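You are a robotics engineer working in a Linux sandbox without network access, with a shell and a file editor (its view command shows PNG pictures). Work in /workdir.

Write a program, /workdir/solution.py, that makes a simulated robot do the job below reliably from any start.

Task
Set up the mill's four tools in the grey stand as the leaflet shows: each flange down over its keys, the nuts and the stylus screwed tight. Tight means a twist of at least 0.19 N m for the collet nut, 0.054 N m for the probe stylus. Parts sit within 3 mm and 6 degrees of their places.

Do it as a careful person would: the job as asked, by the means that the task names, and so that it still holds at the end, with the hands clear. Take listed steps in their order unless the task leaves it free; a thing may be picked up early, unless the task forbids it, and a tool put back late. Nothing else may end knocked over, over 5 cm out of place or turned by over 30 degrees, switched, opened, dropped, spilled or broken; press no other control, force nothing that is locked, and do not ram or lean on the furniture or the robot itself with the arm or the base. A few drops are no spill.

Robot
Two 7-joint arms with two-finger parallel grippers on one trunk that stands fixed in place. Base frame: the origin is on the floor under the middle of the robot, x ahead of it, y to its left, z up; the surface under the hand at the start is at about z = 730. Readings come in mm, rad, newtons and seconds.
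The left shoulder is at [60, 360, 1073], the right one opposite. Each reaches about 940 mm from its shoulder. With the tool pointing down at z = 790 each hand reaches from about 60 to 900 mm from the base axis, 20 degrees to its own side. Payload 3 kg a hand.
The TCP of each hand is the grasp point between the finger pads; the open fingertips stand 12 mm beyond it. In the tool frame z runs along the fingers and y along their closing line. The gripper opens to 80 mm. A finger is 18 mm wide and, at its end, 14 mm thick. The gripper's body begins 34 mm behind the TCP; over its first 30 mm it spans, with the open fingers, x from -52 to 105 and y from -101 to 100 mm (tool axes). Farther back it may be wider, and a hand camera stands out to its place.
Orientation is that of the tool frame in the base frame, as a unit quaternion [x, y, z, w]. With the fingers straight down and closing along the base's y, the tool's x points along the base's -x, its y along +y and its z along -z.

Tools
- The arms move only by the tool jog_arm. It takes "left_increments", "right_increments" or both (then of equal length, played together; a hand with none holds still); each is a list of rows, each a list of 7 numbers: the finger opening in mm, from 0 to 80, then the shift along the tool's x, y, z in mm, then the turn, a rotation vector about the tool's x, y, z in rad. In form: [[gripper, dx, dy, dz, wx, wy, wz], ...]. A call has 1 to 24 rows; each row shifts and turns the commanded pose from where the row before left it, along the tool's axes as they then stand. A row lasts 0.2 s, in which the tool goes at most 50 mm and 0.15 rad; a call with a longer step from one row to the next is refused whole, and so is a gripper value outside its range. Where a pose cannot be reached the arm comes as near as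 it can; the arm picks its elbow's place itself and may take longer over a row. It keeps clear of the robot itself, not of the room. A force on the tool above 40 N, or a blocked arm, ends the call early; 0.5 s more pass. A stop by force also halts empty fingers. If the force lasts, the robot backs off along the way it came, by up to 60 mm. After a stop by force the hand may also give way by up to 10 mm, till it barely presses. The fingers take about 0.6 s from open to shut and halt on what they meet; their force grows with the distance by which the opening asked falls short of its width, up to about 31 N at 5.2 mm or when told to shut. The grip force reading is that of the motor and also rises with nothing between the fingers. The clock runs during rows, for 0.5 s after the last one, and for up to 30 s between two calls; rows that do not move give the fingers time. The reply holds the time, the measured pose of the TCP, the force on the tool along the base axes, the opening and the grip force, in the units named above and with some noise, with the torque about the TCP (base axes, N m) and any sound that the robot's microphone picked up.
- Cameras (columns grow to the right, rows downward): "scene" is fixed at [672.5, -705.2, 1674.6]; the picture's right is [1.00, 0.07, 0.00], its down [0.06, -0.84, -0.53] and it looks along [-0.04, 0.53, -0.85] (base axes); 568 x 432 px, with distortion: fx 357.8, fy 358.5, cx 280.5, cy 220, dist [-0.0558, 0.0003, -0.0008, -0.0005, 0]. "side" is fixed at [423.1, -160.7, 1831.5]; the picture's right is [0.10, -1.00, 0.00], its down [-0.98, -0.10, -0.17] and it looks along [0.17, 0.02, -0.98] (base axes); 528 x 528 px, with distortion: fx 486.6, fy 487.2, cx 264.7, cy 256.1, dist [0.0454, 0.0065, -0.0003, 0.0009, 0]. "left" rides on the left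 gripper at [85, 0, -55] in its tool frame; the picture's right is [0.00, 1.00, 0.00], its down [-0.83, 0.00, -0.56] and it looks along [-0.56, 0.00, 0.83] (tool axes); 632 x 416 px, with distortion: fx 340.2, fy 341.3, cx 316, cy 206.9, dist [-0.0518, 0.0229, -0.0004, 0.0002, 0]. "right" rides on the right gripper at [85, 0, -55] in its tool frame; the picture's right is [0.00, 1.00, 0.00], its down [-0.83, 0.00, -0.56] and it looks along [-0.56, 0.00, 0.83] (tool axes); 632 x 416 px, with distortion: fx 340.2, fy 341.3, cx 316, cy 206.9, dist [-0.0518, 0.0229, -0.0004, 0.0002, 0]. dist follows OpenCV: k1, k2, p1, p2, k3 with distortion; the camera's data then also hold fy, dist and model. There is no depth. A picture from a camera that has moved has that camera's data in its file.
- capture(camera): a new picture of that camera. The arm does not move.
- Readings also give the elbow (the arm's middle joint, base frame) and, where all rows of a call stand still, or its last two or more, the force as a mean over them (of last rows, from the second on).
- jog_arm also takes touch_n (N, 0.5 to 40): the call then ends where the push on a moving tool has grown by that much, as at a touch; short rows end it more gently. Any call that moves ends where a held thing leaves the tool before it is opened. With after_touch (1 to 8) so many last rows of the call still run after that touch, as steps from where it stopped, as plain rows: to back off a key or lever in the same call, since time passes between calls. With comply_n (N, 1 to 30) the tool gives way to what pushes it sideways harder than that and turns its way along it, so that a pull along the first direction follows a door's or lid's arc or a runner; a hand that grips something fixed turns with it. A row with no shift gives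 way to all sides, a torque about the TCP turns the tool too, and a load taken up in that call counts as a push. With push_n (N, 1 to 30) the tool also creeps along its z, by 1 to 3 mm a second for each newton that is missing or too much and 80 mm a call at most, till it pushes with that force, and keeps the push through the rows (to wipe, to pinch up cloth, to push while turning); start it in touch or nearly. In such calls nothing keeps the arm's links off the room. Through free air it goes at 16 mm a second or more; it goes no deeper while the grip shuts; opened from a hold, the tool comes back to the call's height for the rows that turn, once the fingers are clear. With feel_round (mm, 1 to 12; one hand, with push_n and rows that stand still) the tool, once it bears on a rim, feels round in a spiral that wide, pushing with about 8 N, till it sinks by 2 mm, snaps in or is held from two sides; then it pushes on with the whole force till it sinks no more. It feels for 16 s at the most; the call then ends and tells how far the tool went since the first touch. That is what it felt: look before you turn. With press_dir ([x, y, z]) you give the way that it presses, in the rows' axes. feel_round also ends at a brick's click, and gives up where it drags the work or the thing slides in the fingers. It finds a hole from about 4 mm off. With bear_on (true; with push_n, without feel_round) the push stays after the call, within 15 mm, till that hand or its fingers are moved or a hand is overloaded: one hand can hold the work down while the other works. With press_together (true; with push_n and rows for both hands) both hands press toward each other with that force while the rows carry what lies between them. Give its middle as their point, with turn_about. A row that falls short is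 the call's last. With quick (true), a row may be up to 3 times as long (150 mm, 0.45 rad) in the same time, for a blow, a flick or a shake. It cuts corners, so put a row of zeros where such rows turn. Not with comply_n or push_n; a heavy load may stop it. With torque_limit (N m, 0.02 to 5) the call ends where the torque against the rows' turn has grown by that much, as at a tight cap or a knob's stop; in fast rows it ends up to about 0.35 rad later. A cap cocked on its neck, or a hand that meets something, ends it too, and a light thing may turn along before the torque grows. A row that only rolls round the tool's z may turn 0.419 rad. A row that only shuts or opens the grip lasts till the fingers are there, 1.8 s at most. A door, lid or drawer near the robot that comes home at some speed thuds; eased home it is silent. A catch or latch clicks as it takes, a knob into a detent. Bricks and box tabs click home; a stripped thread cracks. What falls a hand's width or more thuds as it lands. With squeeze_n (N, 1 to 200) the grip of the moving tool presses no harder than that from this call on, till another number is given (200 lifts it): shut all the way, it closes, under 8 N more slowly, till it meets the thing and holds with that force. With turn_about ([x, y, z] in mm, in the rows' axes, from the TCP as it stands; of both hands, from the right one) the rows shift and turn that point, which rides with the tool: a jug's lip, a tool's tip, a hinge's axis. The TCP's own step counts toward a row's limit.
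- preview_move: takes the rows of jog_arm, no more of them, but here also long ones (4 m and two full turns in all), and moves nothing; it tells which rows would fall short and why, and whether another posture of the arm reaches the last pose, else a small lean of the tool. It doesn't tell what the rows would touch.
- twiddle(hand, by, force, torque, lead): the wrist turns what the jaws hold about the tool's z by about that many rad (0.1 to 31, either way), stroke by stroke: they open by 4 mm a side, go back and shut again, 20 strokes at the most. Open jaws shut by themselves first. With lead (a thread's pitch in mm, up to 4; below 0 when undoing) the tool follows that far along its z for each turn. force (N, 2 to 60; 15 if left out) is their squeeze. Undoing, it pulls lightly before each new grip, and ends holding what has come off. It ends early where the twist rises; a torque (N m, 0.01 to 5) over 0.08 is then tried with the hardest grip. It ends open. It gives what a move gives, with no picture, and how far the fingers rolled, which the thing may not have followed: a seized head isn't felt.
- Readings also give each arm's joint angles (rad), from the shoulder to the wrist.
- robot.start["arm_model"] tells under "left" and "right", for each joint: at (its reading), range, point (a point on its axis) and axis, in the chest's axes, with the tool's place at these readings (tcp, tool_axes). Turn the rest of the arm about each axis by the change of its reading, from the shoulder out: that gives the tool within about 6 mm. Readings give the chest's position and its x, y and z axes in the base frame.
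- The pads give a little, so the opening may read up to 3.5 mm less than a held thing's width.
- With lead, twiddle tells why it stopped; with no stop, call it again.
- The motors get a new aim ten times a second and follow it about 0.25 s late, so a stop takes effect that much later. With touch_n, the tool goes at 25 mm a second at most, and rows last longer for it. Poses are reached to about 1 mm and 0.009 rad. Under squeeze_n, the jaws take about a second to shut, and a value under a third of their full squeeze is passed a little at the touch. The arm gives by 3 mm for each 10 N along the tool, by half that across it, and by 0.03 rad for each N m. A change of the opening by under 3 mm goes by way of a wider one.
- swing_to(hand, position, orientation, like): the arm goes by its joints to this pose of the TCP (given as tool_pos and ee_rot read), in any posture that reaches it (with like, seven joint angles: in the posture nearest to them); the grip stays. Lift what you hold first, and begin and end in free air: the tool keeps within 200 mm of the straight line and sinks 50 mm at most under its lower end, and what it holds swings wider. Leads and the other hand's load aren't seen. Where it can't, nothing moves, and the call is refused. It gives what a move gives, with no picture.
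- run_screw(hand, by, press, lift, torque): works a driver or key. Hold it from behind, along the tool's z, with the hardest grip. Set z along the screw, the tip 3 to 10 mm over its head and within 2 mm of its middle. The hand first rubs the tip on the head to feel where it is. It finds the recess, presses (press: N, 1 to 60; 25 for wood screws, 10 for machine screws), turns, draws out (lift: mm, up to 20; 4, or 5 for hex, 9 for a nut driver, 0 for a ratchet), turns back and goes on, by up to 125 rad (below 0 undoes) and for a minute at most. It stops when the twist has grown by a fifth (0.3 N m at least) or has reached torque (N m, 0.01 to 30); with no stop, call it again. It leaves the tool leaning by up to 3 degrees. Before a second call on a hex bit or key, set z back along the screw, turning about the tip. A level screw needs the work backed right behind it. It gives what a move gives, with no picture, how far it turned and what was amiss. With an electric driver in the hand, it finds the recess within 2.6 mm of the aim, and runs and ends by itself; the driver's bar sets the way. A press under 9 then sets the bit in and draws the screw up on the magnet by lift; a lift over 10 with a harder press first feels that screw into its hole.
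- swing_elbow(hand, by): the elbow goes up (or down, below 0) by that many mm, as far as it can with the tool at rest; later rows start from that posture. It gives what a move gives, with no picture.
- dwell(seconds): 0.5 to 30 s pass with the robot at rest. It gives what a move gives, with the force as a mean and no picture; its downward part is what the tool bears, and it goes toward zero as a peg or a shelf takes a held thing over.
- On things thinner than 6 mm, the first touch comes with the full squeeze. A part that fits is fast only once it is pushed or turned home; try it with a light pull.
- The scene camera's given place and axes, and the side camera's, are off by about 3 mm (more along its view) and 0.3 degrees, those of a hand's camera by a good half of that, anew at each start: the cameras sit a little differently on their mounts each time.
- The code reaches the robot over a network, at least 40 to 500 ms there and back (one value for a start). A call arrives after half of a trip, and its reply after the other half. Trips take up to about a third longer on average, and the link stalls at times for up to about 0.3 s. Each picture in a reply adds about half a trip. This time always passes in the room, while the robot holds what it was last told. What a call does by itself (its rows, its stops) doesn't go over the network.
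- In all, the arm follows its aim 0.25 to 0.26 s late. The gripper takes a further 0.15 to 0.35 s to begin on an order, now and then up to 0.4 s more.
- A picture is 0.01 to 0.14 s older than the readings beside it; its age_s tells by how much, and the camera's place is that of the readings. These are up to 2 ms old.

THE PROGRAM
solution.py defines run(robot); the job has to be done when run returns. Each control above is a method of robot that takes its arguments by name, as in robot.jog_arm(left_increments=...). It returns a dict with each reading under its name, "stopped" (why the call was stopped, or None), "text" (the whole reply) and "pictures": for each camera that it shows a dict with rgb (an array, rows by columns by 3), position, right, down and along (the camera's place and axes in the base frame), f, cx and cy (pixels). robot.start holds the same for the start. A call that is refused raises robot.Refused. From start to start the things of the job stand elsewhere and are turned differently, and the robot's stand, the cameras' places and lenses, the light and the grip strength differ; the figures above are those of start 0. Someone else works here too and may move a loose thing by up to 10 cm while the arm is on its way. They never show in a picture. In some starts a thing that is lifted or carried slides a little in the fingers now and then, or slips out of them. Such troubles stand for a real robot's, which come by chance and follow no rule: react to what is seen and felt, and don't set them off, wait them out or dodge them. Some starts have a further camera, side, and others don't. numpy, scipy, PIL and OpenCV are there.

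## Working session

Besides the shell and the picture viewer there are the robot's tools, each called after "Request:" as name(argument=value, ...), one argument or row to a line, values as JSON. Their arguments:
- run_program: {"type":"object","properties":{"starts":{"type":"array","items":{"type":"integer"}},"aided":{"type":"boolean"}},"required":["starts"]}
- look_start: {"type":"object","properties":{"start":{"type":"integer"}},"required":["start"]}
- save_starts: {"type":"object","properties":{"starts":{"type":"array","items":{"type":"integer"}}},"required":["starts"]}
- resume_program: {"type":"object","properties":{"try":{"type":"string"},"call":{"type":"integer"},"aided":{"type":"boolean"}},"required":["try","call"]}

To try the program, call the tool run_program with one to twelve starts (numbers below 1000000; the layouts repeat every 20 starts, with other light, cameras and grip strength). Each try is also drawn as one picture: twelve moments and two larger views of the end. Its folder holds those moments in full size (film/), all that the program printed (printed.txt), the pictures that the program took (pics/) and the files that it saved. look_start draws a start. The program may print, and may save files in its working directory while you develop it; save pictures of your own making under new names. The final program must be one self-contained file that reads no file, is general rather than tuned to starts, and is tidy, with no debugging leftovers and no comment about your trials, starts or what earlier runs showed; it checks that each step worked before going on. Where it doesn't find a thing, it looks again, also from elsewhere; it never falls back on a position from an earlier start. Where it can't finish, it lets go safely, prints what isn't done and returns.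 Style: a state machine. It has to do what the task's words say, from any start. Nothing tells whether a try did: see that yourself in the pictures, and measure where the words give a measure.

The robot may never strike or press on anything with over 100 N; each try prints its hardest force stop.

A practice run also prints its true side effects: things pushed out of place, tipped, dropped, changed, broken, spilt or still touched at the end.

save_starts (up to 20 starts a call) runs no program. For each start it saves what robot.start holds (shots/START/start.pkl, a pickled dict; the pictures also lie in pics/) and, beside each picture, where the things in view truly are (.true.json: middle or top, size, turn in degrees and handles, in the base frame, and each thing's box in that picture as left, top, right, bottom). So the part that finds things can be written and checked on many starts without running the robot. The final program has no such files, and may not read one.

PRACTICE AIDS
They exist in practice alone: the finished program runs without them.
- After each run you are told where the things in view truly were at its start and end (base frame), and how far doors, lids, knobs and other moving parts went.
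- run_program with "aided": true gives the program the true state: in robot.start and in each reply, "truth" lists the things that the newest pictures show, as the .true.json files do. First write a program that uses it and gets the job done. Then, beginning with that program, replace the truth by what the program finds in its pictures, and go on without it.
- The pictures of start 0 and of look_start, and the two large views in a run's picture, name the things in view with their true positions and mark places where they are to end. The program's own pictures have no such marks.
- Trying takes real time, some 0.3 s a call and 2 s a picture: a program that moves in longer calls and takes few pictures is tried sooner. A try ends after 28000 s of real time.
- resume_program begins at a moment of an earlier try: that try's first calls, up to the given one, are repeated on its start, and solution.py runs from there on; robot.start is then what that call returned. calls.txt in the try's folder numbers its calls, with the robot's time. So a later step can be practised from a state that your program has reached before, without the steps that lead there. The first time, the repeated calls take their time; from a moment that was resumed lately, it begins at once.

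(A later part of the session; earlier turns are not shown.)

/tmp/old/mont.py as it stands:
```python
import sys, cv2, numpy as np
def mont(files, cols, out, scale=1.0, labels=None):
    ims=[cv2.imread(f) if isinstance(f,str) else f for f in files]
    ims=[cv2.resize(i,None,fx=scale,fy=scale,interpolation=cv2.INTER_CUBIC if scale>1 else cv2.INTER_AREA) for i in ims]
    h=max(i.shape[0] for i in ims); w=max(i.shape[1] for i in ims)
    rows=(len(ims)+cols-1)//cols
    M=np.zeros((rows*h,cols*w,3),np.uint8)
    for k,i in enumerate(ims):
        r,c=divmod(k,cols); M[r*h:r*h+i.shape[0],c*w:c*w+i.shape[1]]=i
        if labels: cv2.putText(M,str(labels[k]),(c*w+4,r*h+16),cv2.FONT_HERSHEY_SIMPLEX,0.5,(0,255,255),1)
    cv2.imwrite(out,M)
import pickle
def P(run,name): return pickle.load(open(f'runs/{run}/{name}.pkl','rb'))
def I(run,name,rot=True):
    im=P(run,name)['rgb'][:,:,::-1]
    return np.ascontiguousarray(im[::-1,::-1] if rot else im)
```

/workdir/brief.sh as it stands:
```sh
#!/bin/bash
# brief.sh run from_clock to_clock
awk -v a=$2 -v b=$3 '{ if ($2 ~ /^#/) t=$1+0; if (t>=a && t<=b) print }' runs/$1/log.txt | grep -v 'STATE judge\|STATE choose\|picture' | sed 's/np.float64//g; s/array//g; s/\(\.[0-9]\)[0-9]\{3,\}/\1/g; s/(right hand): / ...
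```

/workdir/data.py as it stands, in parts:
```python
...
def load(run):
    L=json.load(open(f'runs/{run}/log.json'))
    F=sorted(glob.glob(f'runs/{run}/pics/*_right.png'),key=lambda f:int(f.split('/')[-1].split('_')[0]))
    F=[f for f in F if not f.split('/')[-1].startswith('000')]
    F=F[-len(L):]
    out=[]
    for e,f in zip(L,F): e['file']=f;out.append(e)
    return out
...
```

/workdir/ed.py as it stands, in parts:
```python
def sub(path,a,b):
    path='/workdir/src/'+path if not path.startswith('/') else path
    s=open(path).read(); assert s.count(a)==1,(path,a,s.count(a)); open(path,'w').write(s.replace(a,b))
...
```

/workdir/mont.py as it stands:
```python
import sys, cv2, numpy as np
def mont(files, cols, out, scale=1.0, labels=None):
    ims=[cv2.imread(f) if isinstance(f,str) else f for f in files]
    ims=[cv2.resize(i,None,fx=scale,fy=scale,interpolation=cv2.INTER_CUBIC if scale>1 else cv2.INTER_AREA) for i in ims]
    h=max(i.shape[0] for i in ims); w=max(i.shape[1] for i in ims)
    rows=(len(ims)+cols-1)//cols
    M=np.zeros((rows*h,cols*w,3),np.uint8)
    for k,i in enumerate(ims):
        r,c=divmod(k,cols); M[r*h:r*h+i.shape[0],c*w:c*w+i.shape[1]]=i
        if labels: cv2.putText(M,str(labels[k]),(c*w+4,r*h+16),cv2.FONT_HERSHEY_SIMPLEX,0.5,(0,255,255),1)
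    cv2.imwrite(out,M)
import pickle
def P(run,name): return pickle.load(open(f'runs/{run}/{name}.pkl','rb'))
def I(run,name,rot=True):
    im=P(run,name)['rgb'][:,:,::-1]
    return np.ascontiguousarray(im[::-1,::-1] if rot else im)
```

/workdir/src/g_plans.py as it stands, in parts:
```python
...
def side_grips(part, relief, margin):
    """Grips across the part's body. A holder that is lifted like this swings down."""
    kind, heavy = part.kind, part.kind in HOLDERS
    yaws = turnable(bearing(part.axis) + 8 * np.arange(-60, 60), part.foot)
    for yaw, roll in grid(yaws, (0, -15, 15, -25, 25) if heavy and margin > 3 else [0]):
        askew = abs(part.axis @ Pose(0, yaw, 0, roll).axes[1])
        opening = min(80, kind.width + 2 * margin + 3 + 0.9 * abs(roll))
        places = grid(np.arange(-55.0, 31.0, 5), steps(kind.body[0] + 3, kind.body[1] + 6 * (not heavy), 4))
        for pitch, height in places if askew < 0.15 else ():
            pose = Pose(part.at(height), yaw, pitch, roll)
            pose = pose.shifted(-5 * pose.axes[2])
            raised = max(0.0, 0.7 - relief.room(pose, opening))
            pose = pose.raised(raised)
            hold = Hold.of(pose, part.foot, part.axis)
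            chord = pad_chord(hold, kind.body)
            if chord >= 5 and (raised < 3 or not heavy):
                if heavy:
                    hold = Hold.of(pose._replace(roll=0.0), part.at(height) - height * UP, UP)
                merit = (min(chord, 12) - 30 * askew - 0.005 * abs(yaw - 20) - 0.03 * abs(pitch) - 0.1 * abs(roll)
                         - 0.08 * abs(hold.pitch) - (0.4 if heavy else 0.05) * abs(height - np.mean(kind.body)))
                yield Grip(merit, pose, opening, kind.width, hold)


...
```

```bash
cd /workdir && cp solution_035.py solution.py && ./brief.sh 039_start110 0 3000 300 | head -60
```

```text
 0.0 #0 STATE search ('chuck', 1) att 16
 cpu search 10.0
 LEADS None [(0.51, ([560.4, -94. , 756.2]), 75), (0.31, ([ 670. , -148.6, 808. ]), 0), (0.22, ([559.5, -86.7, 777.7]), 109), (0.21, ([551.9, -87.6, 760.2]), 92), (0.18, ([ 559. , -123.8, 763.9]), 53)]
 cpu search 10.0
 169.0 #10 STATE follow_lead ('chuck', 1) att 19
 169.0 #10 STATE locate ('chuck', 1) att 19
 SEEN judge 0.38 centre [560.6 -93.3 756.3] foot z 738.4 tilt 75.9 bearing -81 slot None TRUE [560.0, -94.0, 757.0] yaw -118.0 tilt 76 z [704.0, 809.0]
 186.2 #14 STATE grasp ('chuck', 1) att 20
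 GRIP Pose(place=([ 568.4, -153.6, 776.8]), yaw=(102.6), pitch=(0.0), roll=(-15.0)) op 56.0 merit 9.9 hold Hold(foot=([ 0. , -0. , 141.1]), axis=([ 0., 0., -1.]), slot=None) Landing(yaw=(2.7), last_yaw=(2.7), short=(0.0)) 
 202.3 #20 STATE lift ('chuck', 1) att 20
 207.4 #21 STATE straighten ('chuck', 1) att 20
 HELD [-41.5 0. 142.5] pitch -16.5 foot [ 559.5 -113.5 741.7] centre [ 563.6 -134.1 811.9] TRUE [563.0, -136.0, 816.0] yaw -93.0 tilt 19 z [734.0, 897.0]
 210.3 #24 STATE carry ('chuck', 1) att 20
 216.1 #25 STATE insert ('chuck', 1) att 20
 230.1 #32 5 {'touch_n': 6} [ 671.5 -148.7 886.4] yaw 3 p -17 F [0.3, -0.2, -8.6] Tz -0.02 op 30.2 j7 0.298 ['stopped in row 5 TOUCH
 entered True [ 670. -148.6 823.8] height -85.8
 233.2 #34 STATE locate ('chuck', 1) att 20
 SEEN judge 0.73 centre [ 670. -148.2 815.7] foot z 742.5 tilt 0.0 bearing 0 slot 167.5 TRUE [670.0, -148.0, 816.0] yaw 168.0 tilt 0 z [742.0, 889.0]
 238.9 #38 STATE grasp ('chuck', 1) att 21
 GRIP Pose(place=([ 670. , -148.2, 883.5]), yaw=(32.5), pitch=(0.0), roll=(0.0)) op 48.5 merit -0.1 hold Hold(foot=([ 0., 0., 141.]), axis=([ 0., 0., -1.]), slot=(135.0)) Landing(yaw=(-44.9), last_yaw=(-44.9), short=(0.0)) 
 251.4 #44 STATE lift ('chuck', 1) att 21
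 256.2 #45 STATE carry ('chuck', 1) att 21
 259.6 #46 STATE insert ('chuck', 1) att 21
 273.6 #53 5 {'touch_n': 6} [ 670.1 -148.7 875.2] yaw -45 p 0 F [-0.2, -0.1, -8.6] Tz 0.01 op 30.5 j7 1.147 ['stopped in row 5 TOUCH
 entered True [ 670. -148.6 823.8] height -88.3
 276.6 #55 STATE locate ('chuck', 1) att 21
 SEEN judge 0.87 centre [ 670.3 -148.1 808.6] foot z 735.4 tilt 0.0 bearing 0 slot 90.0 TRUE [670.0, -148.0, 808.0] yaw 90.0 tilt 0 z [735.0, 882.0]
 281.9 #59 STATE finish ('chuck', 1) att 21
```

```bash
cd /workdir && python - <<'E'
from ed import sub
sub('g_plans.py','''    """Grips across the part's body. A holder that is lifted like this swings down."""''','''    """Grips across the part's body. A holder that is lifted like this swings down.

    The hand rolls sideways only with a fair margin, and then opens wider, since it comes down vertically.
    """''')
E
grep -n -A10 "^def side_grips" src/g_plans.py; python build.py && awk 'length>120' solution.py | wc -l && python mock.py | tail -1 && grep -n -E "open\(['\"]|pickle|json|truth|debug|_log" solution.py; cp -r src src_040; cp solution.py solution_040.py; diff solution_035.py solution.py
```

```text
121:def side_grips(part, relief, margin):
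122-    """Grips across the part's body. A holder that is lifted like this swings down.
123-
124-    The hand rolls sideways only with a fair margin, and then opens wider, since it comes down vertically.
125-    """
126-    kind, heavy = part.kind, part.kind in HOLDERS
127-    yaws = turnable(bearing(part.axis) + 8 * np.arange(-60, 60), part.foot)
128-    for yaw, roll in grid(yaws, (0, -15, 15, -25, 25) if heavy and margin > 3 else [0]):
129-        askew = abs(part.axis @ Pose(0, yaw, 0, roll).axes[1])
130-        opening = min(80, kind.width + 2 * margin + 3 + 0.9 * abs(roll))
131-        places = grid(np.arange(-55.0, 31.0, 5), steps(kind.body[0] + 3, kind.body[1] + 6 * (not heavy), 4))
2130 lines
0
1027.7000000000685 543 20.363185167312622
1393c1393,1396
<     """Grips across the part's body. A holder that is lifted like this swings down."""
---
>     """Grips across the part's body. A holder that is lifted like this swings down.
> 
>     The hand rolls sideways only with a fair margin, and then opens wider, since it comes down vertically.
>     """
1396c1399
<     for yaw, roll in grid(yaws, (0, -15, 15, -25, 25) if heavy else [0]):
---
>     for yaw, roll in grid(yaws, (0, -15, 15, -25, 25) if heavy and margin > 3 else [0]):
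1398c1401
<         opening = 80 if roll else min(80, kind.width + 2 * margin + 3)
---
>         opening = min(80, kind.width + 2 * margin + 3 + 0.9 * abs(roll))
```

Request:
run_program(
  starts=[112,113,114,115,116,117,118,119,120,121,122,123],
)

```text
start 112: the program ran to its end; ended at 1314 s after 714 calls; force stops 0; side effects: none; picture: runs/040_start112/film.png
truly, at the start (base frame, mm): collet chuck middle [559.0, 173.0, 808.0], turned -65.0 degrees; large collet middle [547.0, -512.0, 763.0], turned -90.0 degrees; end mill middle [667.0, -446.0, 771.0], turned -90.0 degrees; collet chuck middle [559.0, 91.0, 808.0], turned -125.0 degrees; medium collet middle [547.0, -570.0, 763.0], turned -90.0 degrees; chamfer mill middle [667.0, -490.0, 769.0], turned -90.0 degrees; collet chuck middle [641.0, 91.0, 808.0], turned -30.0 degrees; small collet middle [547.0, -454.0, 763.0], turned -90.0 degrees; twist drill middle [667.0, -534.0, 774.0], turned -90.0 degrees; touch probe middle [641.0, 173.0, 818.0], turned -75.0 degrees; collet nut middle [610.0, -449.0, 766.0], turned -87.0 degrees; collet nut middle [602.0, -511.0, 766.0], turned -92.0 degrees; collet nut middle [602.0, -573.0, 766.0], turned -87.0 degrees; probe stylus middle [667.0, -578.0, 771.0], turned -90.0 degrees; toe strap middle [581.0, 433.0, 737.0], turned 3.0 degrees; setting block middle [730.0, 418.0, 748.0], turned 0.0 degrees
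truly, at the end (base frame, mm): collet chuck middle [670.0, -230.0, 808.0], turned -91.0 degrees; large collet middle [670.0, -66.0, 878.0], turned -108.0 degrees; end mill middle [670.0, -66.0, 897.0], turned -120.0 degrees; collet chuck middle [670.0, -148.0, 808.0], turned -91.0 degrees; medium collet middle [670.0, -148.0, 878.0], turned -104.0 degrees; chamfer mill middle [670.0, -148.0, 895.0], turned -137.0 degrees; collet chuck middle [670.0, -66.0, 808.0], turned -91.0 degrees; small collet middle [670.0, -230.0, 878.0], turned -114.0 degrees; twist drill middle [670.0, -230.0, 900.0], turned -114.0 degrees; touch probe middle [670.0, -312.0, 818.0], turned -91.0 degrees; collet nut middle [670.0, -66.0, 885.0], turned -73.0 degrees; collet nut middle [670.0, -148.0, 884.0], turned 3.0 degrees; collet nut middle [670.0, -230.0, 884.0], turned -108.0 degrees; probe stylus middle [670.0, -312.0, 919.0], turned -89.0 degrees; leaflet middle [972.0, -208.0, 863.0], turned -82.0 degrees; toe strap middle [581.0, 505.0, 737.0], turned -2.0 degrees
Trouble in carry (probe): it slipped out of the fingers

start 113: the program ran to its end; ended at 1229 s after 637 calls; force stops 0; side effects: none; picture: runs/040_start113/film.png
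truly, at the start (base frame, mm): collet chuck middle [559.0, 173.0, 808.0], turned -65.0 degrees; large collet middle [547.0, -512.0, 763.0], turned -90.0 degrees; end mill middle [667.0, -446.0, 771.0], turned -90.0 degrees; collet chuck middle [559.0, 91.0, 808.0], turned -125.0 degrees; medium collet middle [547.0, -570.0, 763.0], turned -90.0 degrees; chamfer mill middle [667.0, -490.0, 769.0], turned -90.0 degrees; collet chuck middle [641.0, 91.0, 808.0], turned -30.0 degrees; small collet middle [547.0, -454.0, 763.0], turned -90.0 degrees; twist drill middle [667.0, -534.0, 774.0], turned -90.0 degrees; touch probe middle [641.0, 173.0, 818.0], turned -75.0 degrees; collet nut middle [607.0, -448.0, 766.0], turned -90.0 degrees; collet nut middle [600.0, -506.0, 766.0], turned -87.0 degrees; collet nut middle [605.0, -570.0, 766.0], turned -87.0 degrees; probe stylus middle [667.0, -578.0, 771.0], turned -90.0 degrees; setting block middle [730.0, 418.0, 748.0], turned 0.0 degrees; toe strap middle [581.0, 433.0, 737.0], turned 3.0 degrees
truly, at the end (base frame, mm): collet chuck middle [670.0, -230.0, 808.0], turned -91.0 degrees; large collet middle [670.0, -67.0, 878.0], turned -107.0 degrees; end mill middle [670.0, -67.0, 897.0], turned -121.0 degrees; collet chuck middle [670.0, -149.0, 808.0], turned -91.0 degrees; medium collet middle [670.0, -149.0, 878.0], turned -108.0 degrees; chamfer mill middle [670.0, -149.0, 895.0], turned -117.0 degrees; collet chuck middle [670.0, -67.0, 808.0], turned -91.0 degrees; small collet middle [670.0, -230.0, 878.0], turned -116.0 degrees; twist drill middle [670.0, -230.0, 900.0], turned -115.0 degrees; touch probe middle [670.0, -312.0, 818.0], turned -91.0 degrees; collet nut middle [670.0, -67.0, 885.0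], turned -84.0 degrees; collet nut middle [670.0, -149.0, 885.0], turned 12.0 degrees; collet nut middle [670.0, -230.0, 884.0], turned -107.0 degrees; probe stylus middle [670.0, -312.0, 919.0], turned -91.0 degrees; leaflet middle [932.0, -189.0, 863.0], turned -84.0 degrees; toe strap middle [581.0, 433.0, 737.0], turned 3.0 degrees

start 114: the program ran to its end; ended at 1204 s after 655 calls; force stops 0; side effects: none; picture: runs/040_start114/film.png
truly, at the start (base frame, mm): collet chuck middle [559.0, 173.0, 808.0], turned -65.0 degrees; large collet middle [547.0, -512.0, 763.0], turned -90.0 degrees; end mill middle [667.0, -446.0, 771.0], turned -90.0 degrees; collet chuck middle [559.0, 91.0, 808.0], turned -125.0 degrees; medium collet middle [547.0, -570.0, 763.0], turned -90.0 degrees; chamfer mill middle [667.0, -490.0, 769.0], turned -90.0 degrees; collet chuck middle [641.0, 91.0, 808.0], turned -30.0 degrees; small collet middle [547.0, -454.0, 763.0], turned -90.0 degrees; twist drill middle [667.0, -534.0, 774.0], turned -90.0 degrees; touch probe middle [641.0, 173.0, 818.0], turned -75.0 degrees; collet nut middle [614.0, -446.0, 766.0], turned -78.0 degrees; collet nut middle [613.0, -509.0, 766.0], turned -87.0 degrees; collet nut middle [598.0, -583.0, 766.0], turned -88.0 degrees; probe stylus middle [667.0, -578.0, 771.0], turned -90.0 degrees
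truly, at the end (base frame, mm): collet chuck middle [670.0, -230.0, 808.0], turned -91.0 degrees; large collet middle [670.0, -66.0, 878.0], turned -107.0 degrees; end mill middle [670.0, -66.0, 897.0], turned -122.0 degrees; collet chuck middle [670.0, -148.0, 808.0], turned -91.0 degrees; medium collet middle [670.0, -148.0, 878.0], turned -105.0 degrees; chamfer mill middle [670.0, -148.0, 895.0], turned -100.0 degrees; collet chuck middle [670.0, -66.0, 808.0], turned -91.0 degrees; small collet middle [670.0, -230.0, 878.0], turned -115.0 degrees; twist drill middle [670.0, -230.0, 900.0], turned -117.0 degrees; touch probe middle [670.0, -312.0, 818.0], turned -91.0 degrees; collet nut middle [670.0, -66.0, 885.0], turned -74.0 degrees; collet nut middle [670.0, -148.0, 885.0], turned 35.0 degrees; collet nut middle [670.0, -230.0, 884.0], turned -130.0 degrees; probe stylus middle [670.0, -312.0, 919.0], turned -90.0 degrees; leaflet middle [944.0, -212.0, 863.0], turned -80.0 degrees; toe strap middle [581.0, 505.0, 737.0], turned -2.0 degrees

start 115: the program ran to its end; ended at 1327 s after 640 calls; force stops 0; side effects: none; picture: runs/040_start115/film.png
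truly, at the start (base frame, mm): collet chuck middle [559.0, 173.0, 808.0], turned -65.0 degrees; large collet middle [547.0, -512.0, 763.0], turned -90.0 degrees; end mill middle [667.0, -446.0, 771.0], turned -90.0 degrees; collet chuck middle [559.0, 91.0, 808.0], turned -125.0 degrees; medium collet middle [547.0, -570.0, 763.0], turned -90.0 degrees; chamfer mill middle [667.0, -490.0, 769.0], turned -90.0 degrees; collet chuck middle [641.0, 91.0, 808.0], turned -30.0 degrees; small collet middle [547.0, -454.0, 763.0], turned -90.0 degrees; twist drill middle [667.0, -534.0, 774.0], turned -90.0 degrees; touch probe middle [641.0, 173.0, 818.0], turned -75.0 degrees; collet nut middle [611.0, -439.0, 766.0], turned -86.0 degrees; collet nut middle [621.0, -515.0, 766.0], turned -95.0 degrees; collet nut middle [601.0, -576.0, 766.0], turned -96.0 degrees; probe stylus middle [667.0, -578.0, 771.0], turned -90.0 degrees; toe strap middle [581.0, 433.0, 737.0], turned 3.0 degrees; setting block middle [730.0, 418.0, 748.0], turned 0.0 degrees
truly, at the end (base frame, mm): collet chuck middle [670.0, -230.0, 808.0], turned -91.0 degrees; large collet middle [670.0, -67.0, 878.0], turned -112.0 degrees; end mill middle [670.0, -68.0, 897.0], turned -121.0 degrees; collet chuck middle [670.0, -149.0, 808.0], turned -91.0 degrees; medium collet middle [670.0, -149.0, 878.0], turned -106.0 degrees; chamfer mill middle [670.0, -150.0, 895.0], turned 96.0 degrees; collet chuck middle [670.0, -67.0, 808.0], turned -91.0 degrees; small collet middle [670.0, -230.0, 878.0], turned -119.0 degrees; twist drill middle [670.0, -230.0, 900.0], turned -115.0 degrees; touch probe middle [670.0, -313.0, 818.0], turned -91.0 degrees; collet nut middle [670.0, -67.0, 885.0],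 turned -61.0 degrees; collet nut middle [670.0, -149.0, 885.0], turned 31.0 degrees; collet nut middle [670.0, -230.0, 885.0], turned -116.0 degrees; probe stylus middle [670.0, -313.0, 919.0], turned -90.0 degrees; toe strap middle [581.0, 505.0, 737.0], turned -2.0 degrees; toe strap middle [581.0, 433.0, 737.0], turned 3.0 degrees

start 116: the program ran to its end; ended at 1178 s after 685 calls; force stops 0; side effects: none; picture: runs/040_start116/film.png
truly, at the start (base frame, mm): collet chuck middle [559.0, 173.0, 808.0], turned -65.0 degrees; large collet middle [547.0, -512.0, 763.0], turned -90.0 degrees; end mill middle [667.0, -446.0, 771.0], turned -90.0 degrees; collet chuck middle [559.0, 91.0, 808.0], turned -125.0 degrees; medium collet middle [547.0, -570.0, 763.0], turned -90.0 degrees; chamfer mill middle [667.0, -490.0, 769.0], turned -90.0 degrees; collet chuck middle [641.0, 91.0, 808.0], turned -30.0 degrees; small collet middle [547.0, -454.0, 763.0], turned -90.0 degrees; twist drill middle [667.0, -534.0, 774.0], turned -90.0 degrees; touch probe middle [641.0, 173.0, 818.0], turned -75.0 degrees; collet nut middle [607.0, -448.0, 766.0], turned -90.0 degrees; collet nut middle [607.0, -512.0, 766.0], turned -90.0 degrees; collet nut middle [602.0, -584.0, 766.0], turned -88.0 degrees; probe stylus middle [667.0, -578.0, 771.0], turned -90.0 degrees; toe strap middle [581.0, 433.0, 737.0], turned 3.0 degrees; setting block middle [730.0, 418.0, 748.0], turned 0.0 degrees
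truly, at the end (base frame, mm): collet chuck middle [670.0, -230.0, 808.0], turned -91.0 degrees; large collet middle [670.0, -67.0, 878.0], turned -98.0 degrees; end mill middle [670.0, -67.0, 897.0], turned -121.0 degrees; collet chuck middle [670.0, -149.0, 808.0], turned -91.0 degrees; medium collet middle [670.0, -149.0, 878.0], turned -99.0 degrees; chamfer mill middle [670.0, -150.0, 895.0], turned 4.0 degrees; collet chuck middle [670.0, -67.0, 808.0], turned -91.0 degrees; small collet middle [670.0, -230.0, 878.0], turned -112.0 degrees; twist drill middle [670.0, -230.0, 900.0], turned -118.0 degrees; touch probe middle [670.0, -313.0, 818.0], turned -91.0 degrees; collet nut middle [670.0, -67.0, 885.0], turned -87.0 degrees; collet nut middle [670.0, -149.0, 885.0], turned 33.0 degrees; collet nut middle [670.0, -230.0, 885.0], turned -116.0 degrees; probe stylus middle [670.0, -313.0, 919.0], turned 146.0 degrees; toe strap middle [581.0, 505.0, 737.0], turned -2.0 degrees; toe strap middle [581.0, 433.0, 737.0], turned 3.0 degrees
Trouble in carry (red collet): it slipped out of the fingers

start 117: the program ran to its end; ended at 1277 s after 642 calls; force stops 0; side effects: none; picture: runs/040_start117/film.png
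truly, at the start (base frame, mm): collet chuck middle [559.0, 173.0, 808.0], turned -65.0 degrees; large collet middle [547.0, -512.0, 763.0], turned -90.0 degrees; end mill middle [667.0, -446.0, 771.0], turned -90.0 degrees; collet chuck middle [559.0, 91.0, 808.0], turned -125.0 degrees; medium collet middle [547.0, -570.0, 763.0], turned -90.0 degrees; chamfer mill middle [667.0, -490.0, 769.0], turned -90.0 degrees; collet chuck middle [641.0, 91.0, 808.0], turned -30.0 degrees; small collet middle [547.0, -454.0, 763.0], turned -90.0 degrees; twist drill middle [667.0, -534.0, 774.0], turned -90.0 degrees; touch probe middle [641.0, 173.0, 818.0], turned -75.0 degrees; collet nut middle [605.0, -453.0, 766.0], turned -88.0 degrees; collet nut middle [612.0, -512.0, 766.0], turned -90.0 degrees; collet nut middle [614.0, -580.0, 766.0], turned -102.0 degrees; probe stylus middle [667.0, -578.0, 771.0], turned -90.0 degrees; toe strap middle [581.0, 433.0, 737.0], turned 3.0 degrees; setting block middle [730.0, 418.0, 748.0], turned 0.0 degrees
truly, at the end (base frame, mm): collet chuck middle [670.0, -230.0, 808.0], turned -91.0 degrees; large collet middle [670.0, -67.0, 878.0], turned -111.0 degrees; end mill middle [670.0, -67.0, 897.0], turned -123.0 degrees; collet chuck middle [670.0, -148.0, 808.0], turned -90.0 degrees; medium collet middle [670.0, -148.0, 878.0], turned -108.0 degrees; chamfer mill middle [670.0, -149.0, 895.0], turned -115.0 degrees; collet chuck middle [670.0, -67.0, 808.0], turned -91.0 degrees; small collet middle [670.0, -230.0, 878.0], turned -114.0 degrees; twist drill middle [670.0, -230.0, 900.0], turned -110.0 degrees; touch probe middle [670.0, -313.0, 818.0], turned -91.0 degrees; collet nut middle [670.0, -67.0, 885.0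], turned -93.0 degrees; collet nut middle [670.0, -148.0, 885.0], turned 23.0 degrees; collet nut middle [670.0, -230.0, 884.0], turned 145.0 degrees; probe stylus middle [670.0, -313.0, 919.0], turned -90.0 degrees; leaflet middle [887.0, -76.0, 863.0], turned -110.0 degrees; toe strap middle [581.0, 505.0, 737.0], turned -2.0 degrees

start 118: the program ran to its end; ended at 1162 s after 660 calls; force stops 0; side effects: none; picture: runs/040_start118/film.png
truly, at the start (base frame, mm): collet chuck middle [559.0, 173.0, 808.0], turned -65.0 degrees; large collet middle [547.0, -512.0, 763.0], turned -90.0 degrees; end mill middle [667.0, -446.0, 771.0], turned -90.0 degrees; collet chuck middle [559.0, 91.0, 808.0], turned -125.0 degrees; medium collet middle [547.0, -570.0, 763.0], turned -90.0 degrees; chamfer mill middle [667.0, -490.0, 769.0], turned -90.0 degrees; collet chuck middle [641.0, 91.0, 808.0], turned -30.0 degrees; small collet middle [547.0, -454.0, 763.0], turned -90.0 degrees; twist drill middle [667.0, -534.0, 774.0], turned -90.0 degrees; touch probe middle [641.0, 173.0, 818.0], turned -75.0 degrees; collet nut middle [597.0, -440.0, 766.0], turned -92.0 degrees; collet nut middle [618.0, -500.0, 766.0], turned -86.0 degrees; collet nut middle [610.0, -573.0, 766.0], turned -82.0 degrees; probe stylus middle [667.0, -578.0, 771.0], turned -90.0 degrees
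truly, at the end (base frame, mm): collet chuck middle [670.0, -231.0, 808.0], turned -91.0 degrees; large collet middle [670.0, -67.0, 878.0], turned -120.0 degrees; end mill middle [670.0, -67.0, 897.0], turned -127.0 degrees; collet chuck middle [670.0, -149.0, 808.0], turned -90.0 degrees; medium collet middle [670.0, -149.0, 878.0], turned -104.0 degrees; chamfer mill middle [670.0, -149.0, 895.0], turned 116.0 degrees; collet chuck middle [670.0, -67.0, 808.0], turned -91.0 degrees; small collet middle [670.0, -230.0, 878.0], turned -119.0 degrees; twist drill middle [670.0, -230.0, 900.0], turned -113.0 degrees; touch probe middle [670.0, -313.0, 818.0], turned -91.0 degrees; collet nut middle [670.0, -67.0, 885.0], turned -108.0 degrees; collet nut middle [670.0, -149.0, 884.0], turned 34.0 degrees; collet nut middle [670.0, -231.0, 884.0], turned 174.0 degrees; probe stylus middle [670.0, -313.0, 919.0], turned -88.0 degrees; toe strap middle [581.0, 505.0, 737.0], turned -2.0 degrees; toe strap middle [581.0, 433.0, 737.0], turned 3.0 degrees

start 119: the program ran to its end; ended at 1464 s after 834 calls; force stops 0; side effects: none; picture: runs/040_start119/film.png
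truly, at the start (base frame, mm): collet chuck middle [559.0, 173.0, 808.0], turned -65.0 degrees; large collet middle [547.0, -512.0, 763.0], turned -90.0 degrees; end mill middle [667.0, -446.0, 771.0], turned -90.0 degrees; collet chuck middle [559.0, 91.0, 808.0], turned -125.0 degrees; medium collet middle [547.0, -570.0, 763.0], turned -90.0 degrees; chamfer mill middle [667.0, -490.0, 769.0], turned -90.0 degrees; collet chuck middle [641.0, 91.0, 808.0], turned -30.0 degrees; small collet middle [547.0, -454.0, 763.0], turned -90.0 degrees; twist drill middle [667.0, -534.0, 774.0], turned -90.0 degrees; touch probe middle [641.0, 173.0, 818.0], turned -75.0 degrees; collet nut middle [611.0, -450.0, 766.0], turned -94.0 degrees; collet nut middle [622.0, -517.0, 766.0], turned -85.0 degrees; collet nut middle [598.0, -583.0, 766.0], turned -93.0 degrees; probe stylus middle [667.0, -578.0, 771.0], turned -90.0 degrees; setting block middle [730.0, 418.0, 748.0], turned 0.0 degrees; toe strap middle [581.0, 433.0, 737.0], turned 3.0 degrees
truly, at the end (base frame, mm): collet chuck middle [670.0, -231.0, 808.0], turned -91.0 degrees; large collet middle [670.0, -67.0, 878.0], turned -112.0 degrees; end mill middle [670.0, -67.0, 897.0], turned -122.0 degrees; collet chuck middle [670.0, -148.0, 808.0], turned -90.0 degrees; medium collet middle [671.0, -148.0, 878.0], turned -107.0 degrees; chamfer mill middle [867.0, -540.0, 736.0], turned 172.0 degrees; collet chuck middle [670.0, -67.0, 808.0], turned -91.0 degrees; small collet middle [670.0, -231.0, 878.0], turned -107.0 degrees; twist drill middle [670.0, -231.0, 900.0], turned -115.0 degrees; touch probe middle [670.0, -313.0, 818.0], turned -91.0 degrees; collet nut middle [670.0, -67.0, 884.0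], turned -94.0 degrees; collet nut middle [670.0, -231.0, 884.0], turned -94.0 degrees; collet nut middle [598.0, -583.0, 766.0], turned -93.0 degrees; probe stylus middle [670.0, -313.0, 919.0], turned -108.0 degrees; toe strap middle [581.0, 505.0, 737.0], turned -2.0 degrees; toe strap middle [581.0, 433.0, 737.0], turned 3.0 degrees
Trouble in lift (blue collet): it slipped out of the fingers
Trouble in insert (chamfer mill): it does not go in
Trouble in grasp (chamfer mill): the fingers did not close on it
Trouble in grasp (chamfer mill): the fingers met something
Trouble in grasp (chamfer mill): the fingers did not close on it
Trouble in grasp (chamfer mill): the fingers did not close on it
Trouble in grasp (chamfer mill): the fingers did not close on it
Trouble in grasp (chamfer mill): the fingers did not close on it
Trouble in grasp (chamfer mill): the fingers met something
Trouble in grasp (chamfer mill): the fingers met something
Trouble in grasp (nut): the fingers met something
Not done: the chamfer mill of pocket 2
Not done: the nut of pocket 2

start 120: the program ran to its end; ended at 1375 s after 672 calls; force stops 0; side effects: none; picture: runs/040_start120/film.png
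truly, at the start (base frame, mm): collet chuck middle [559.0, 173.0, 808.0], turned -65.0 degrees; large collet middle [547.0, -512.0, 763.0], turned -90.0 degrees; end mill middle [667.0, -446.0, 771.0], turned -90.0 degrees; collet chuck middle [559.0, 91.0, 808.0], turned -125.0 degrees; medium collet middle [547.0, -570.0, 763.0], turned -90.0 degrees; chamfer mill middle [667.0, -490.0, 769.0], turned -90.0 degrees; collet chuck middle [641.0, 91.0, 808.0], turned -30.0 degrees; small collet middle [547.0, -454.0, 763.0], turned -90.0 degrees; twist drill middle [667.0, -534.0, 774.0], turned -90.0 degrees; touch probe middle [641.0, 173.0, 818.0], turned -75.0 degrees; collet nut middle [602.0, -449.0, 766.0], turned -93.0 degrees; collet nut middle [596.0, -516.0, 766.0], turned -90.0 degrees; collet nut middle [607.0, -576.0, 766.0], turned -90.0 degrees; probe stylus middle [667.0, -578.0, 771.0], turned -90.0 degrees; toe strap middle [581.0, 433.0, 737.0], turned 3.0 degrees; setting block middle [730.0, 418.0, 748.0], turned 0.0 degrees
truly, at the end (base frame, mm): collet chuck middle [670.0, -231.0, 808.0], turned -91.0 degrees; large collet middle [670.0, -67.0, 878.0], turned -117.0 degrees; end mill middle [669.0, -67.0, 897.0], turned -126.0 degrees; collet chuck middle [670.0, -149.0, 808.0], turned -91.0 degrees; medium collet middle [670.0, -149.0, 878.0], turned -101.0 degrees; chamfer mill middle [670.0, -149.0, 895.0], turned -113.0 degrees; collet chuck middle [670.0, -67.0, 808.0], turned -91.0 degrees; small collet middle [670.0, -231.0, 878.0], turned -110.0 degrees; twist drill middle [670.0, -231.0, 900.0], turned -115.0 degrees; touch probe middle [670.0, -313.0, 818.0], turned -91.0 degrees; collet nut middle [670.0, -67.0, 884.0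], turned -103.0 degrees; collet nut middle [670.0, -149.0, 885.0], turned 9.0 degrees; collet nut middle [670.0, -231.0, 884.0], turned -115.0 degrees; probe stylus middle [670.0, -313.0, 919.0], turned -91.0 degrees; toe strap middle [581.0, 505.0, 737.0], turned -2.0 degrees; toe strap middle [581.0, 433.0, 737.0], turned 3.0 degrees
Trouble in grasp (nut): the fingers did not close on it

start 121: the program ran to its end; ended at 1446 s after 807 calls; force stops 1, the hardest at 40 N; side effects: none; picture: runs/040_start121/film.png
truly, at the start (base frame, mm): collet chuck middle [559.0, 173.0, 808.0], turned -65.0 degrees; large collet middle [547.0, -512.0, 763.0], turned -90.0 degrees; end mill middle [667.0, -446.0, 771.0], turned -90.0 degrees; collet chuck middle [559.0, 91.0, 808.0], turned -125.0 degrees; medium collet middle [547.0, -570.0, 763.0], turned -90.0 degrees; chamfer mill middle [667.0, -490.0, 769.0], turned -90.0 degrees; collet chuck middle [641.0, 91.0, 808.0], turned -30.0 degrees; small collet middle [547.0, -454.0, 763.0], turned -90.0 degrees; twist drill middle [667.0, -534.0, 774.0], turned -90.0 degrees; touch probe middle [641.0, 173.0, 818.0], turned -75.0 degrees; collet nut middle [597.0, -453.0, 766.0], turned -90.0 degrees; collet nut middle [607.0, -512.0, 766.0], turned -90.0 degrees; collet nut middle [622.0, -581.0, 766.0], turned -86.0 degrees; probe stylus middle [667.0, -578.0, 771.0], turned -90.0 degrees; toe strap middle [581.0, 433.0, 737.0], turned 3.0 degrees; setting block middle [730.0, 418.0, 748.0], turned 0.0 degrees
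truly, at the end (base frame, mm): collet chuck middle [670.0, -231.0, 808.0], turned -91.0 degrees; large collet middle [670.0, -67.0, 878.0], turned -107.0 degrees; end mill middle [670.0, -67.0, 897.0], turned 174.0 degrees; collet chuck middle [670.0, -148.0, 808.0], turned -91.0 degrees; medium collet middle [670.0, -148.0, 878.0], turned -108.0 degrees; chamfer mill middle [670.0, -148.0, 895.0], turned -121.0 degrees; collet chuck middle [670.0, -66.0, 808.0], turned -91.0 degrees; small collet middle [670.0, -231.0, 878.0], turned -118.0 degrees; twist drill middle [670.0, -231.0, 900.0], turned -115.0 degrees; touch probe middle [670.0, -312.0, 818.0], turned -91.0 degrees; collet nut middle [670.0, -66.0, 885.0], turned -49.0 degrees; collet nut middle [670.0, -148.0, 885.0], turned 13.0 degrees; collet nut middle [670.0, -231.0, 884.0], turned 145.0 degrees; probe stylus middle [670.0, -312.0, 919.0], turned -90.0 degrees; toe strap middle [581.0, 505.0, 737.0], turned -2.0 degrees; toe strap middle [581.0, 433.0, 737.0], turned 3.0 degrees
Trouble in carry (chuck): it slipped out of the fingers
Trouble in carry (chuck): the arm was stopped (knock)
Trouble in set_down (chuck): it slipped out of the fingers
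Trouble in carry (end mill): it slipped out of the fingers
Trouble in carry (end mill): it slipped out of the fingers
Trouble in carry (nut): it slipped out of the fingers

start 122: the program ran to its end; ended at 1395 s after 767 calls; force stops 1, the hardest at 40 N; side effects: none; picture: runs/040_start122/film.png
truly, at the start (base frame, mm): collet chuck middle [559.0, 173.0, 808.0], turned -65.0 degrees; large collet middle [547.0, -512.0, 763.0], turned -90.0 degrees; end mill middle [667.0, -446.0, 771.0], turned -90.0 degrees; collet chuck middle [559.0, 91.0, 808.0], turned -125.0 degrees; medium collet middle [547.0, -570.0, 763.0], turned -90.0 degrees; chamfer mill middle [667.0, -490.0, 769.0], turned -90.0 degrees; collet chuck middle [641.0, 91.0, 808.0], turned -30.0 degrees; small collet middle [547.0, -454.0, 763.0], turned -90.0 degrees; twist drill middle [667.0, -534.0, 774.0], turned -90.0 degrees; touch probe middle [641.0, 173.0, 818.0], turned -75.0 degrees; collet nut middle [617.0, -449.0, 766.0], turned -92.0 degrees; collet nut middle [619.0, -512.0, 766.0], turned -84.0 degrees; collet nut middle [616.0, -582.0, 766.0], turned -94.0 degrees; probe stylus middle [667.0, -578.0, 771.0], turned -90.0 degrees; toe strap middle [581.0, 433.0, 737.0], turned 3.0 degrees; setting block middle [730.0, 418.0, 748.0], turned 0.0 degrees
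truly, at the end (base frame, mm): collet chuck middle [670.0, -231.0, 808.0], turned -91.0 degrees; large collet middle [670.0, -66.0, 878.0], turned 179.0 degrees; end mill middle [670.0, -66.0, 897.0], turned -122.0 degrees; collet chuck middle [670.0, -149.0, 808.0], turned -91.0 degrees; medium collet middle [670.0, -149.0, 878.0], turned -107.0 degrees; chamfer mill middle [670.0, -149.0, 895.0], turned -116.0 degrees; collet chuck middle [670.0, -66.0, 808.0], turned -91.0 degrees; small collet middle [670.0, -230.0, 878.0], turned -121.0 degrees; twist drill middle [670.0, -230.0, 900.0], turned -114.0 degrees; touch probe middle [670.0, -312.0, 818.0], turned 89.0 degrees; collet nut middle [670.0, -66.0, 885.0], turned -80.0 degrees; collet nut middle [670.0, -149.0, 885.0], turned 30.0 degrees; collet nut middle [670.0, -231.0, 884.0], turned 152.0 degrees; probe stylus middle [670.0, -312.0, 919.0], turned -90.0 degrees; leaflet middle [944.0, -162.0, 863.0], turned -93.0 degrees; toe strap middle [581.0, 505.0, 737.0], turned -2.0 degrees
Trouble in carry (probe): the arm was stopped (knock)
Trouble in set_down (probe): it slipped out of the fingers
Trouble in carry (red collet): it slipped out of the fingers
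Trouble in grasp (nut): the fingers met something

start 123: the program ran to its end; ended at 1363 s after 705 calls; force stops 0; side effects: none; picture: runs/040_start123/film.png
truly, at the start (base frame, mm): collet chuck middle [559.0, 173.0, 808.0], turned -65.0 degrees; large collet middle [547.0, -512.0, 763.0], turned -90.0 degrees; end mill middle [667.0, -446.0, 771.0], turned -90.0 degrees; collet chuck middle [559.0, 91.0, 808.0], turned -125.0 degrees; medium collet middle [547.0, -570.0, 763.0], turned -90.0 degrees; chamfer mill middle [667.0, -490.0, 769.0], turned -90.0 degrees; collet chuck middle [641.0, 91.0, 808.0], turned -30.0 degrees; small collet middle [547.0, -454.0, 763.0], turned -90.0 degrees; twist drill middle [667.0, -534.0, 774.0], turned -90.0 degrees; touch probe middle [641.0, 173.0, 818.0], turned -75.0 degrees; collet nut middle [604.0, -443.0, 766.0], turned -92.0 degrees; collet nut middle [616.0, -509.0, 766.0], turned -88.0 degrees; collet nut middle [610.0, -569.0, 766.0], turned -93.0 degrees; probe stylus middle [667.0, -578.0, 771.0], turned -90.0 degrees; toe strap middle [581.0, 433.0, 737.0], turned 3.0 degrees; setting block middle [730.0, 418.0, 748.0], turned 0.0 degrees
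truly, at the end (base frame, mm): collet chuck middle [670.0, -230.0, 808.0], turned -91.0 degrees; large collet middle [670.0, -66.0, 878.0], turned -116.0 degrees; end mill middle [669.0, -67.0, 897.0], turned 167.0 degrees; collet chuck middle [670.0, -148.0, 808.0], turned -91.0 degrees; medium collet middle [670.0, -148.0, 878.0], turned -103.0 degrees; chamfer mill middle [670.0, -148.0, 895.0], turned -163.0 degrees; collet chuck middle [670.0, -67.0, 808.0], turned -91.0 degrees; small collet middle [670.0, -231.0, 878.0], turned -118.0 degrees; twist drill middle [670.0, -230.0, 900.0], turned -115.0 degrees; touch probe middle [670.0, -312.0, 818.0], turned -91.0 degrees; collet nut middle [670.0, -67.0, 884.0], turned -93.0 degrees; collet nut middle [670.0, -148.0, 885.0], turned 14.0 degrees; collet nut middle [670.0, -230.0, 884.0], turned -88.0 degrees; probe stylus middle [670.0, -312.0, 919.0], turned -89.0 degrees; toe strap middle [581.0, 505.0, 737.0], turned -2.0 degrees; toe strap middle [581.0, 433.0, 737.0], turned 3.0 degrees
Trouble in grasp (nut): the fingers did not close on it
```

```bash
cd /workdir && cmp solution.py solution_040.py && cmp solution.py runs/040_start119/solution.py && echo same; ls runs/040_start119/pics/*_right.png | sed 's/.*\///; s/_right.png//' | tr '\n' ' '; echo; grep -n -E "swing_to|preview" runs/040_start119/calls.txt | awk '{printf "%s:%s:%s ", $1,$2,substr($4,1,2)}' | sed 's/[0-9]*:\([0-9]*:[0-9.]*:[a-z]*\)/\1/g'
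```

```text
same
000 003 006 008 014 016 019 021 024 026 029 031 056 059 062 064 089 092 094 096 121 123 126 128 152 154 157 159 161 163 185 187 190 192 214 216 218 220 235 237 258 260 262 264 286 288 290 292 310 411 413 415 417 419 421 423 426 428 430 432 434 436 438 441 455 457 460 462 464 466 468 470 472 475 477 479 481 483 485 487 489 502 504 519 521 535 537 552 554 568 570 582 584 597 599 603 605 626 628 630 632 690 692 694 696 698 700 702 704 706 709 711 713 715 727 730 744 746 819 821 823 825 891 893 
26:54.4:pr 52:98.4:pr 78:143.4:pr 105:191.2:pr 136:245.6:pr 162:284.3:pr 188:323.6:pr 199:339.9:sw 204:345.5:pr 229:382.3:pr 255:423.9:pr 397:598.0:pr 408:618.9:sw 443:687.5:pr 452:703.4:sw 457:709.7:pr 468:736.1:sw 473:743.2:pr 484:766.2:sw 489:773.4:pr 500:797.6:sw 505:804.4:pr 515:821.9:sw 520:830.3:pr 529:845.1:sw 534:853.2:pr 543:869.9:sw 554:882.8:pr 580:927.9:pr 597:959.2:pr 660:1105.5:pr 669:1124.7:sw 674:1144.8:pr 690:1180.2:pr 706:1209.8:pr 766:1351.3:pr 784:1381.5:pr 
```

View /workdir/runs/040_start119/film.png

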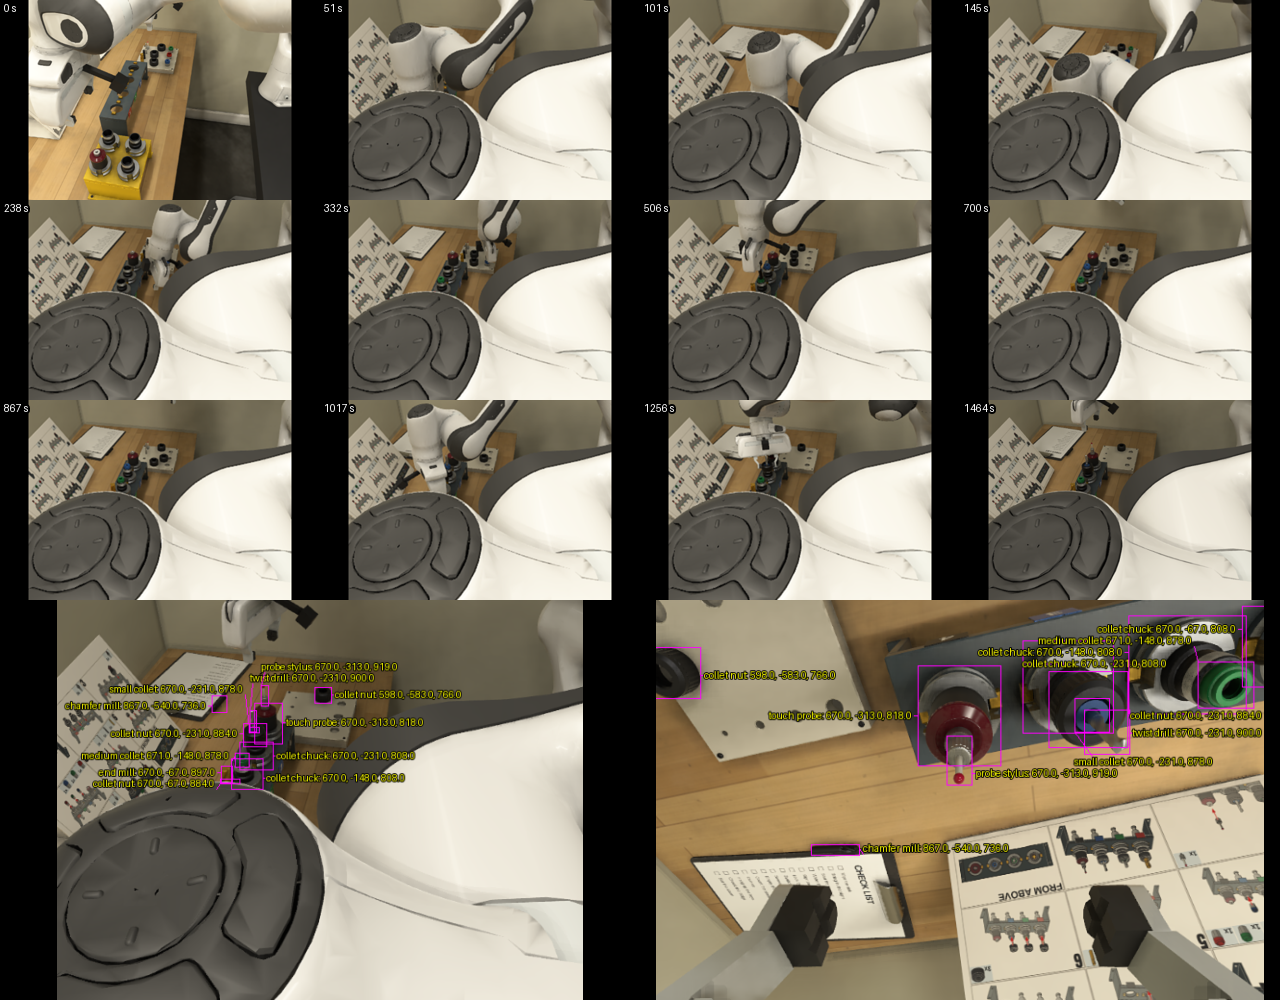

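```bash
cd /workdir && python - <<'E'
import glob,os
from mont import mont
fs=sorted(glob.glob('runs/040_start119/pics/*_right.png'))
sel=[f for f in fs if os.path.basename(f)[:3] in('292','310','411','413','438','441','455','457','487','489','502','504')]
mont(sel,3,'v/s119.png',0.8,[os.path.basename(f) for f in sel])
E
sed -n 256,412p runs/040_start119/calls.txt | awk '{printf "%s:%s:%s ", $1,$2,substr($4,1,1)}' | cut -c1-2200
```

```text
256:425.9:j 257:427.1:j 258:427.9:j 259:430.1:j 260:432.1:j 261:434.0:j 262:439.6:j 263:441.4:j 264:444.5:j 265:445.5:j 266:446.2:j 267:447.2:j 268:448.0:j 269:448.8:j 270:450.0:j 271:450.1:c 272:451.0:j 273:451.7:j 274:453.1:j 275:453.9:j 276:454.7:j 277:455.8:j 278:456.6:j 279:457.4:j 280:458.6:j 281:459.4:j 282:460.2:j 283:461.4:j 284:462.1:j 285:462.9:j 286:464.1:j 287:464.9:j 288:465.7:j 289:466.9:j 290:467.7:j 291:468.4:j 292:469.8:j 293:470.6:j 294:471.4:j 295:472.4:j 296:473.2:j 297:473.9:j 298:475.2:j 299:476.0:j 300:476.8:j 301:477.9:j 302:478.7:j 303:479.5:j 304:480.6:j 305:481.4:j 306:482.2:j 307:483.4:j 308:484.1:j 309:484.9:j 310:486.1:j 311:486.9:j 312:487.6:j 313:488.9:j 314:489.6:j 315:490.4:j 316:491.6:j 317:492.4:j 318:493.2:j 319:494.4:j 320:495.1:j 321:495.9:j 322:497.3:j 323:498.1:j 324:498.8:j 325:500.0:j 326:500.7:j 327:501.5:j 328:502.7:j 329:503.4:j 330:504.2:j 331:505.4:j 332:506.2:j 333:506.9:j 334:508.1:j 335:509.0:j 336:509.8:j 337:511.0:j 338:511.8:j 339:512.5:j 340:513.7:j 341:514.5:j 342:515.2:j 343:516.5:j 344:517.3:j 345:518.0:j 346:519.4:j 347:520.2:j 348:520.9:j 349:522.1:j 350:522.9:j 351:523.7:j 352:524.9:j 353:525.7:j 354:526.5:j 355:527.7:j 356:528.5:j 357:529.3:j 358:530.5:j 359:531.3:j 360:532.0:j 361:533.2:j 362:534.0:j 363:538.7:j 364:540.3:j 365:541.4:j 366:542.5:j 367:544.2:j 368:544.3:c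 369:547.0:j 370:547.0:c 371:551.0:j 372:551.1:c 373:553.2:j 374:553.3:c 375:556.0:j 376:556.1:c 377:558.2:j 378:558.2:c 379:560.3:j 380:560.4:c 381:564.3:j 382:564.3:c 383:567.1:j 384:567.2:c 385:581.1:j 386:581.1:c 387:583.9:j 388:583.9:c 389:588.2:j 390:588.3:c 391:591.1:j 392:591.2:c 393:593.9:j 394:594.0:c 395:596.7:j 396:596.8:c 397:598.0:p 398:603.6:j 399:604.8:j 400:606.0:j 401:606.8:j 402:608.9:j 403:610.7:j 404:611.9:j 405:613.0:j 406:615.9:j 407:617.5:j 408:618.9:s 409:621.2:j 410:621.3:c 411:624.0:j 412:624.1:c 
```

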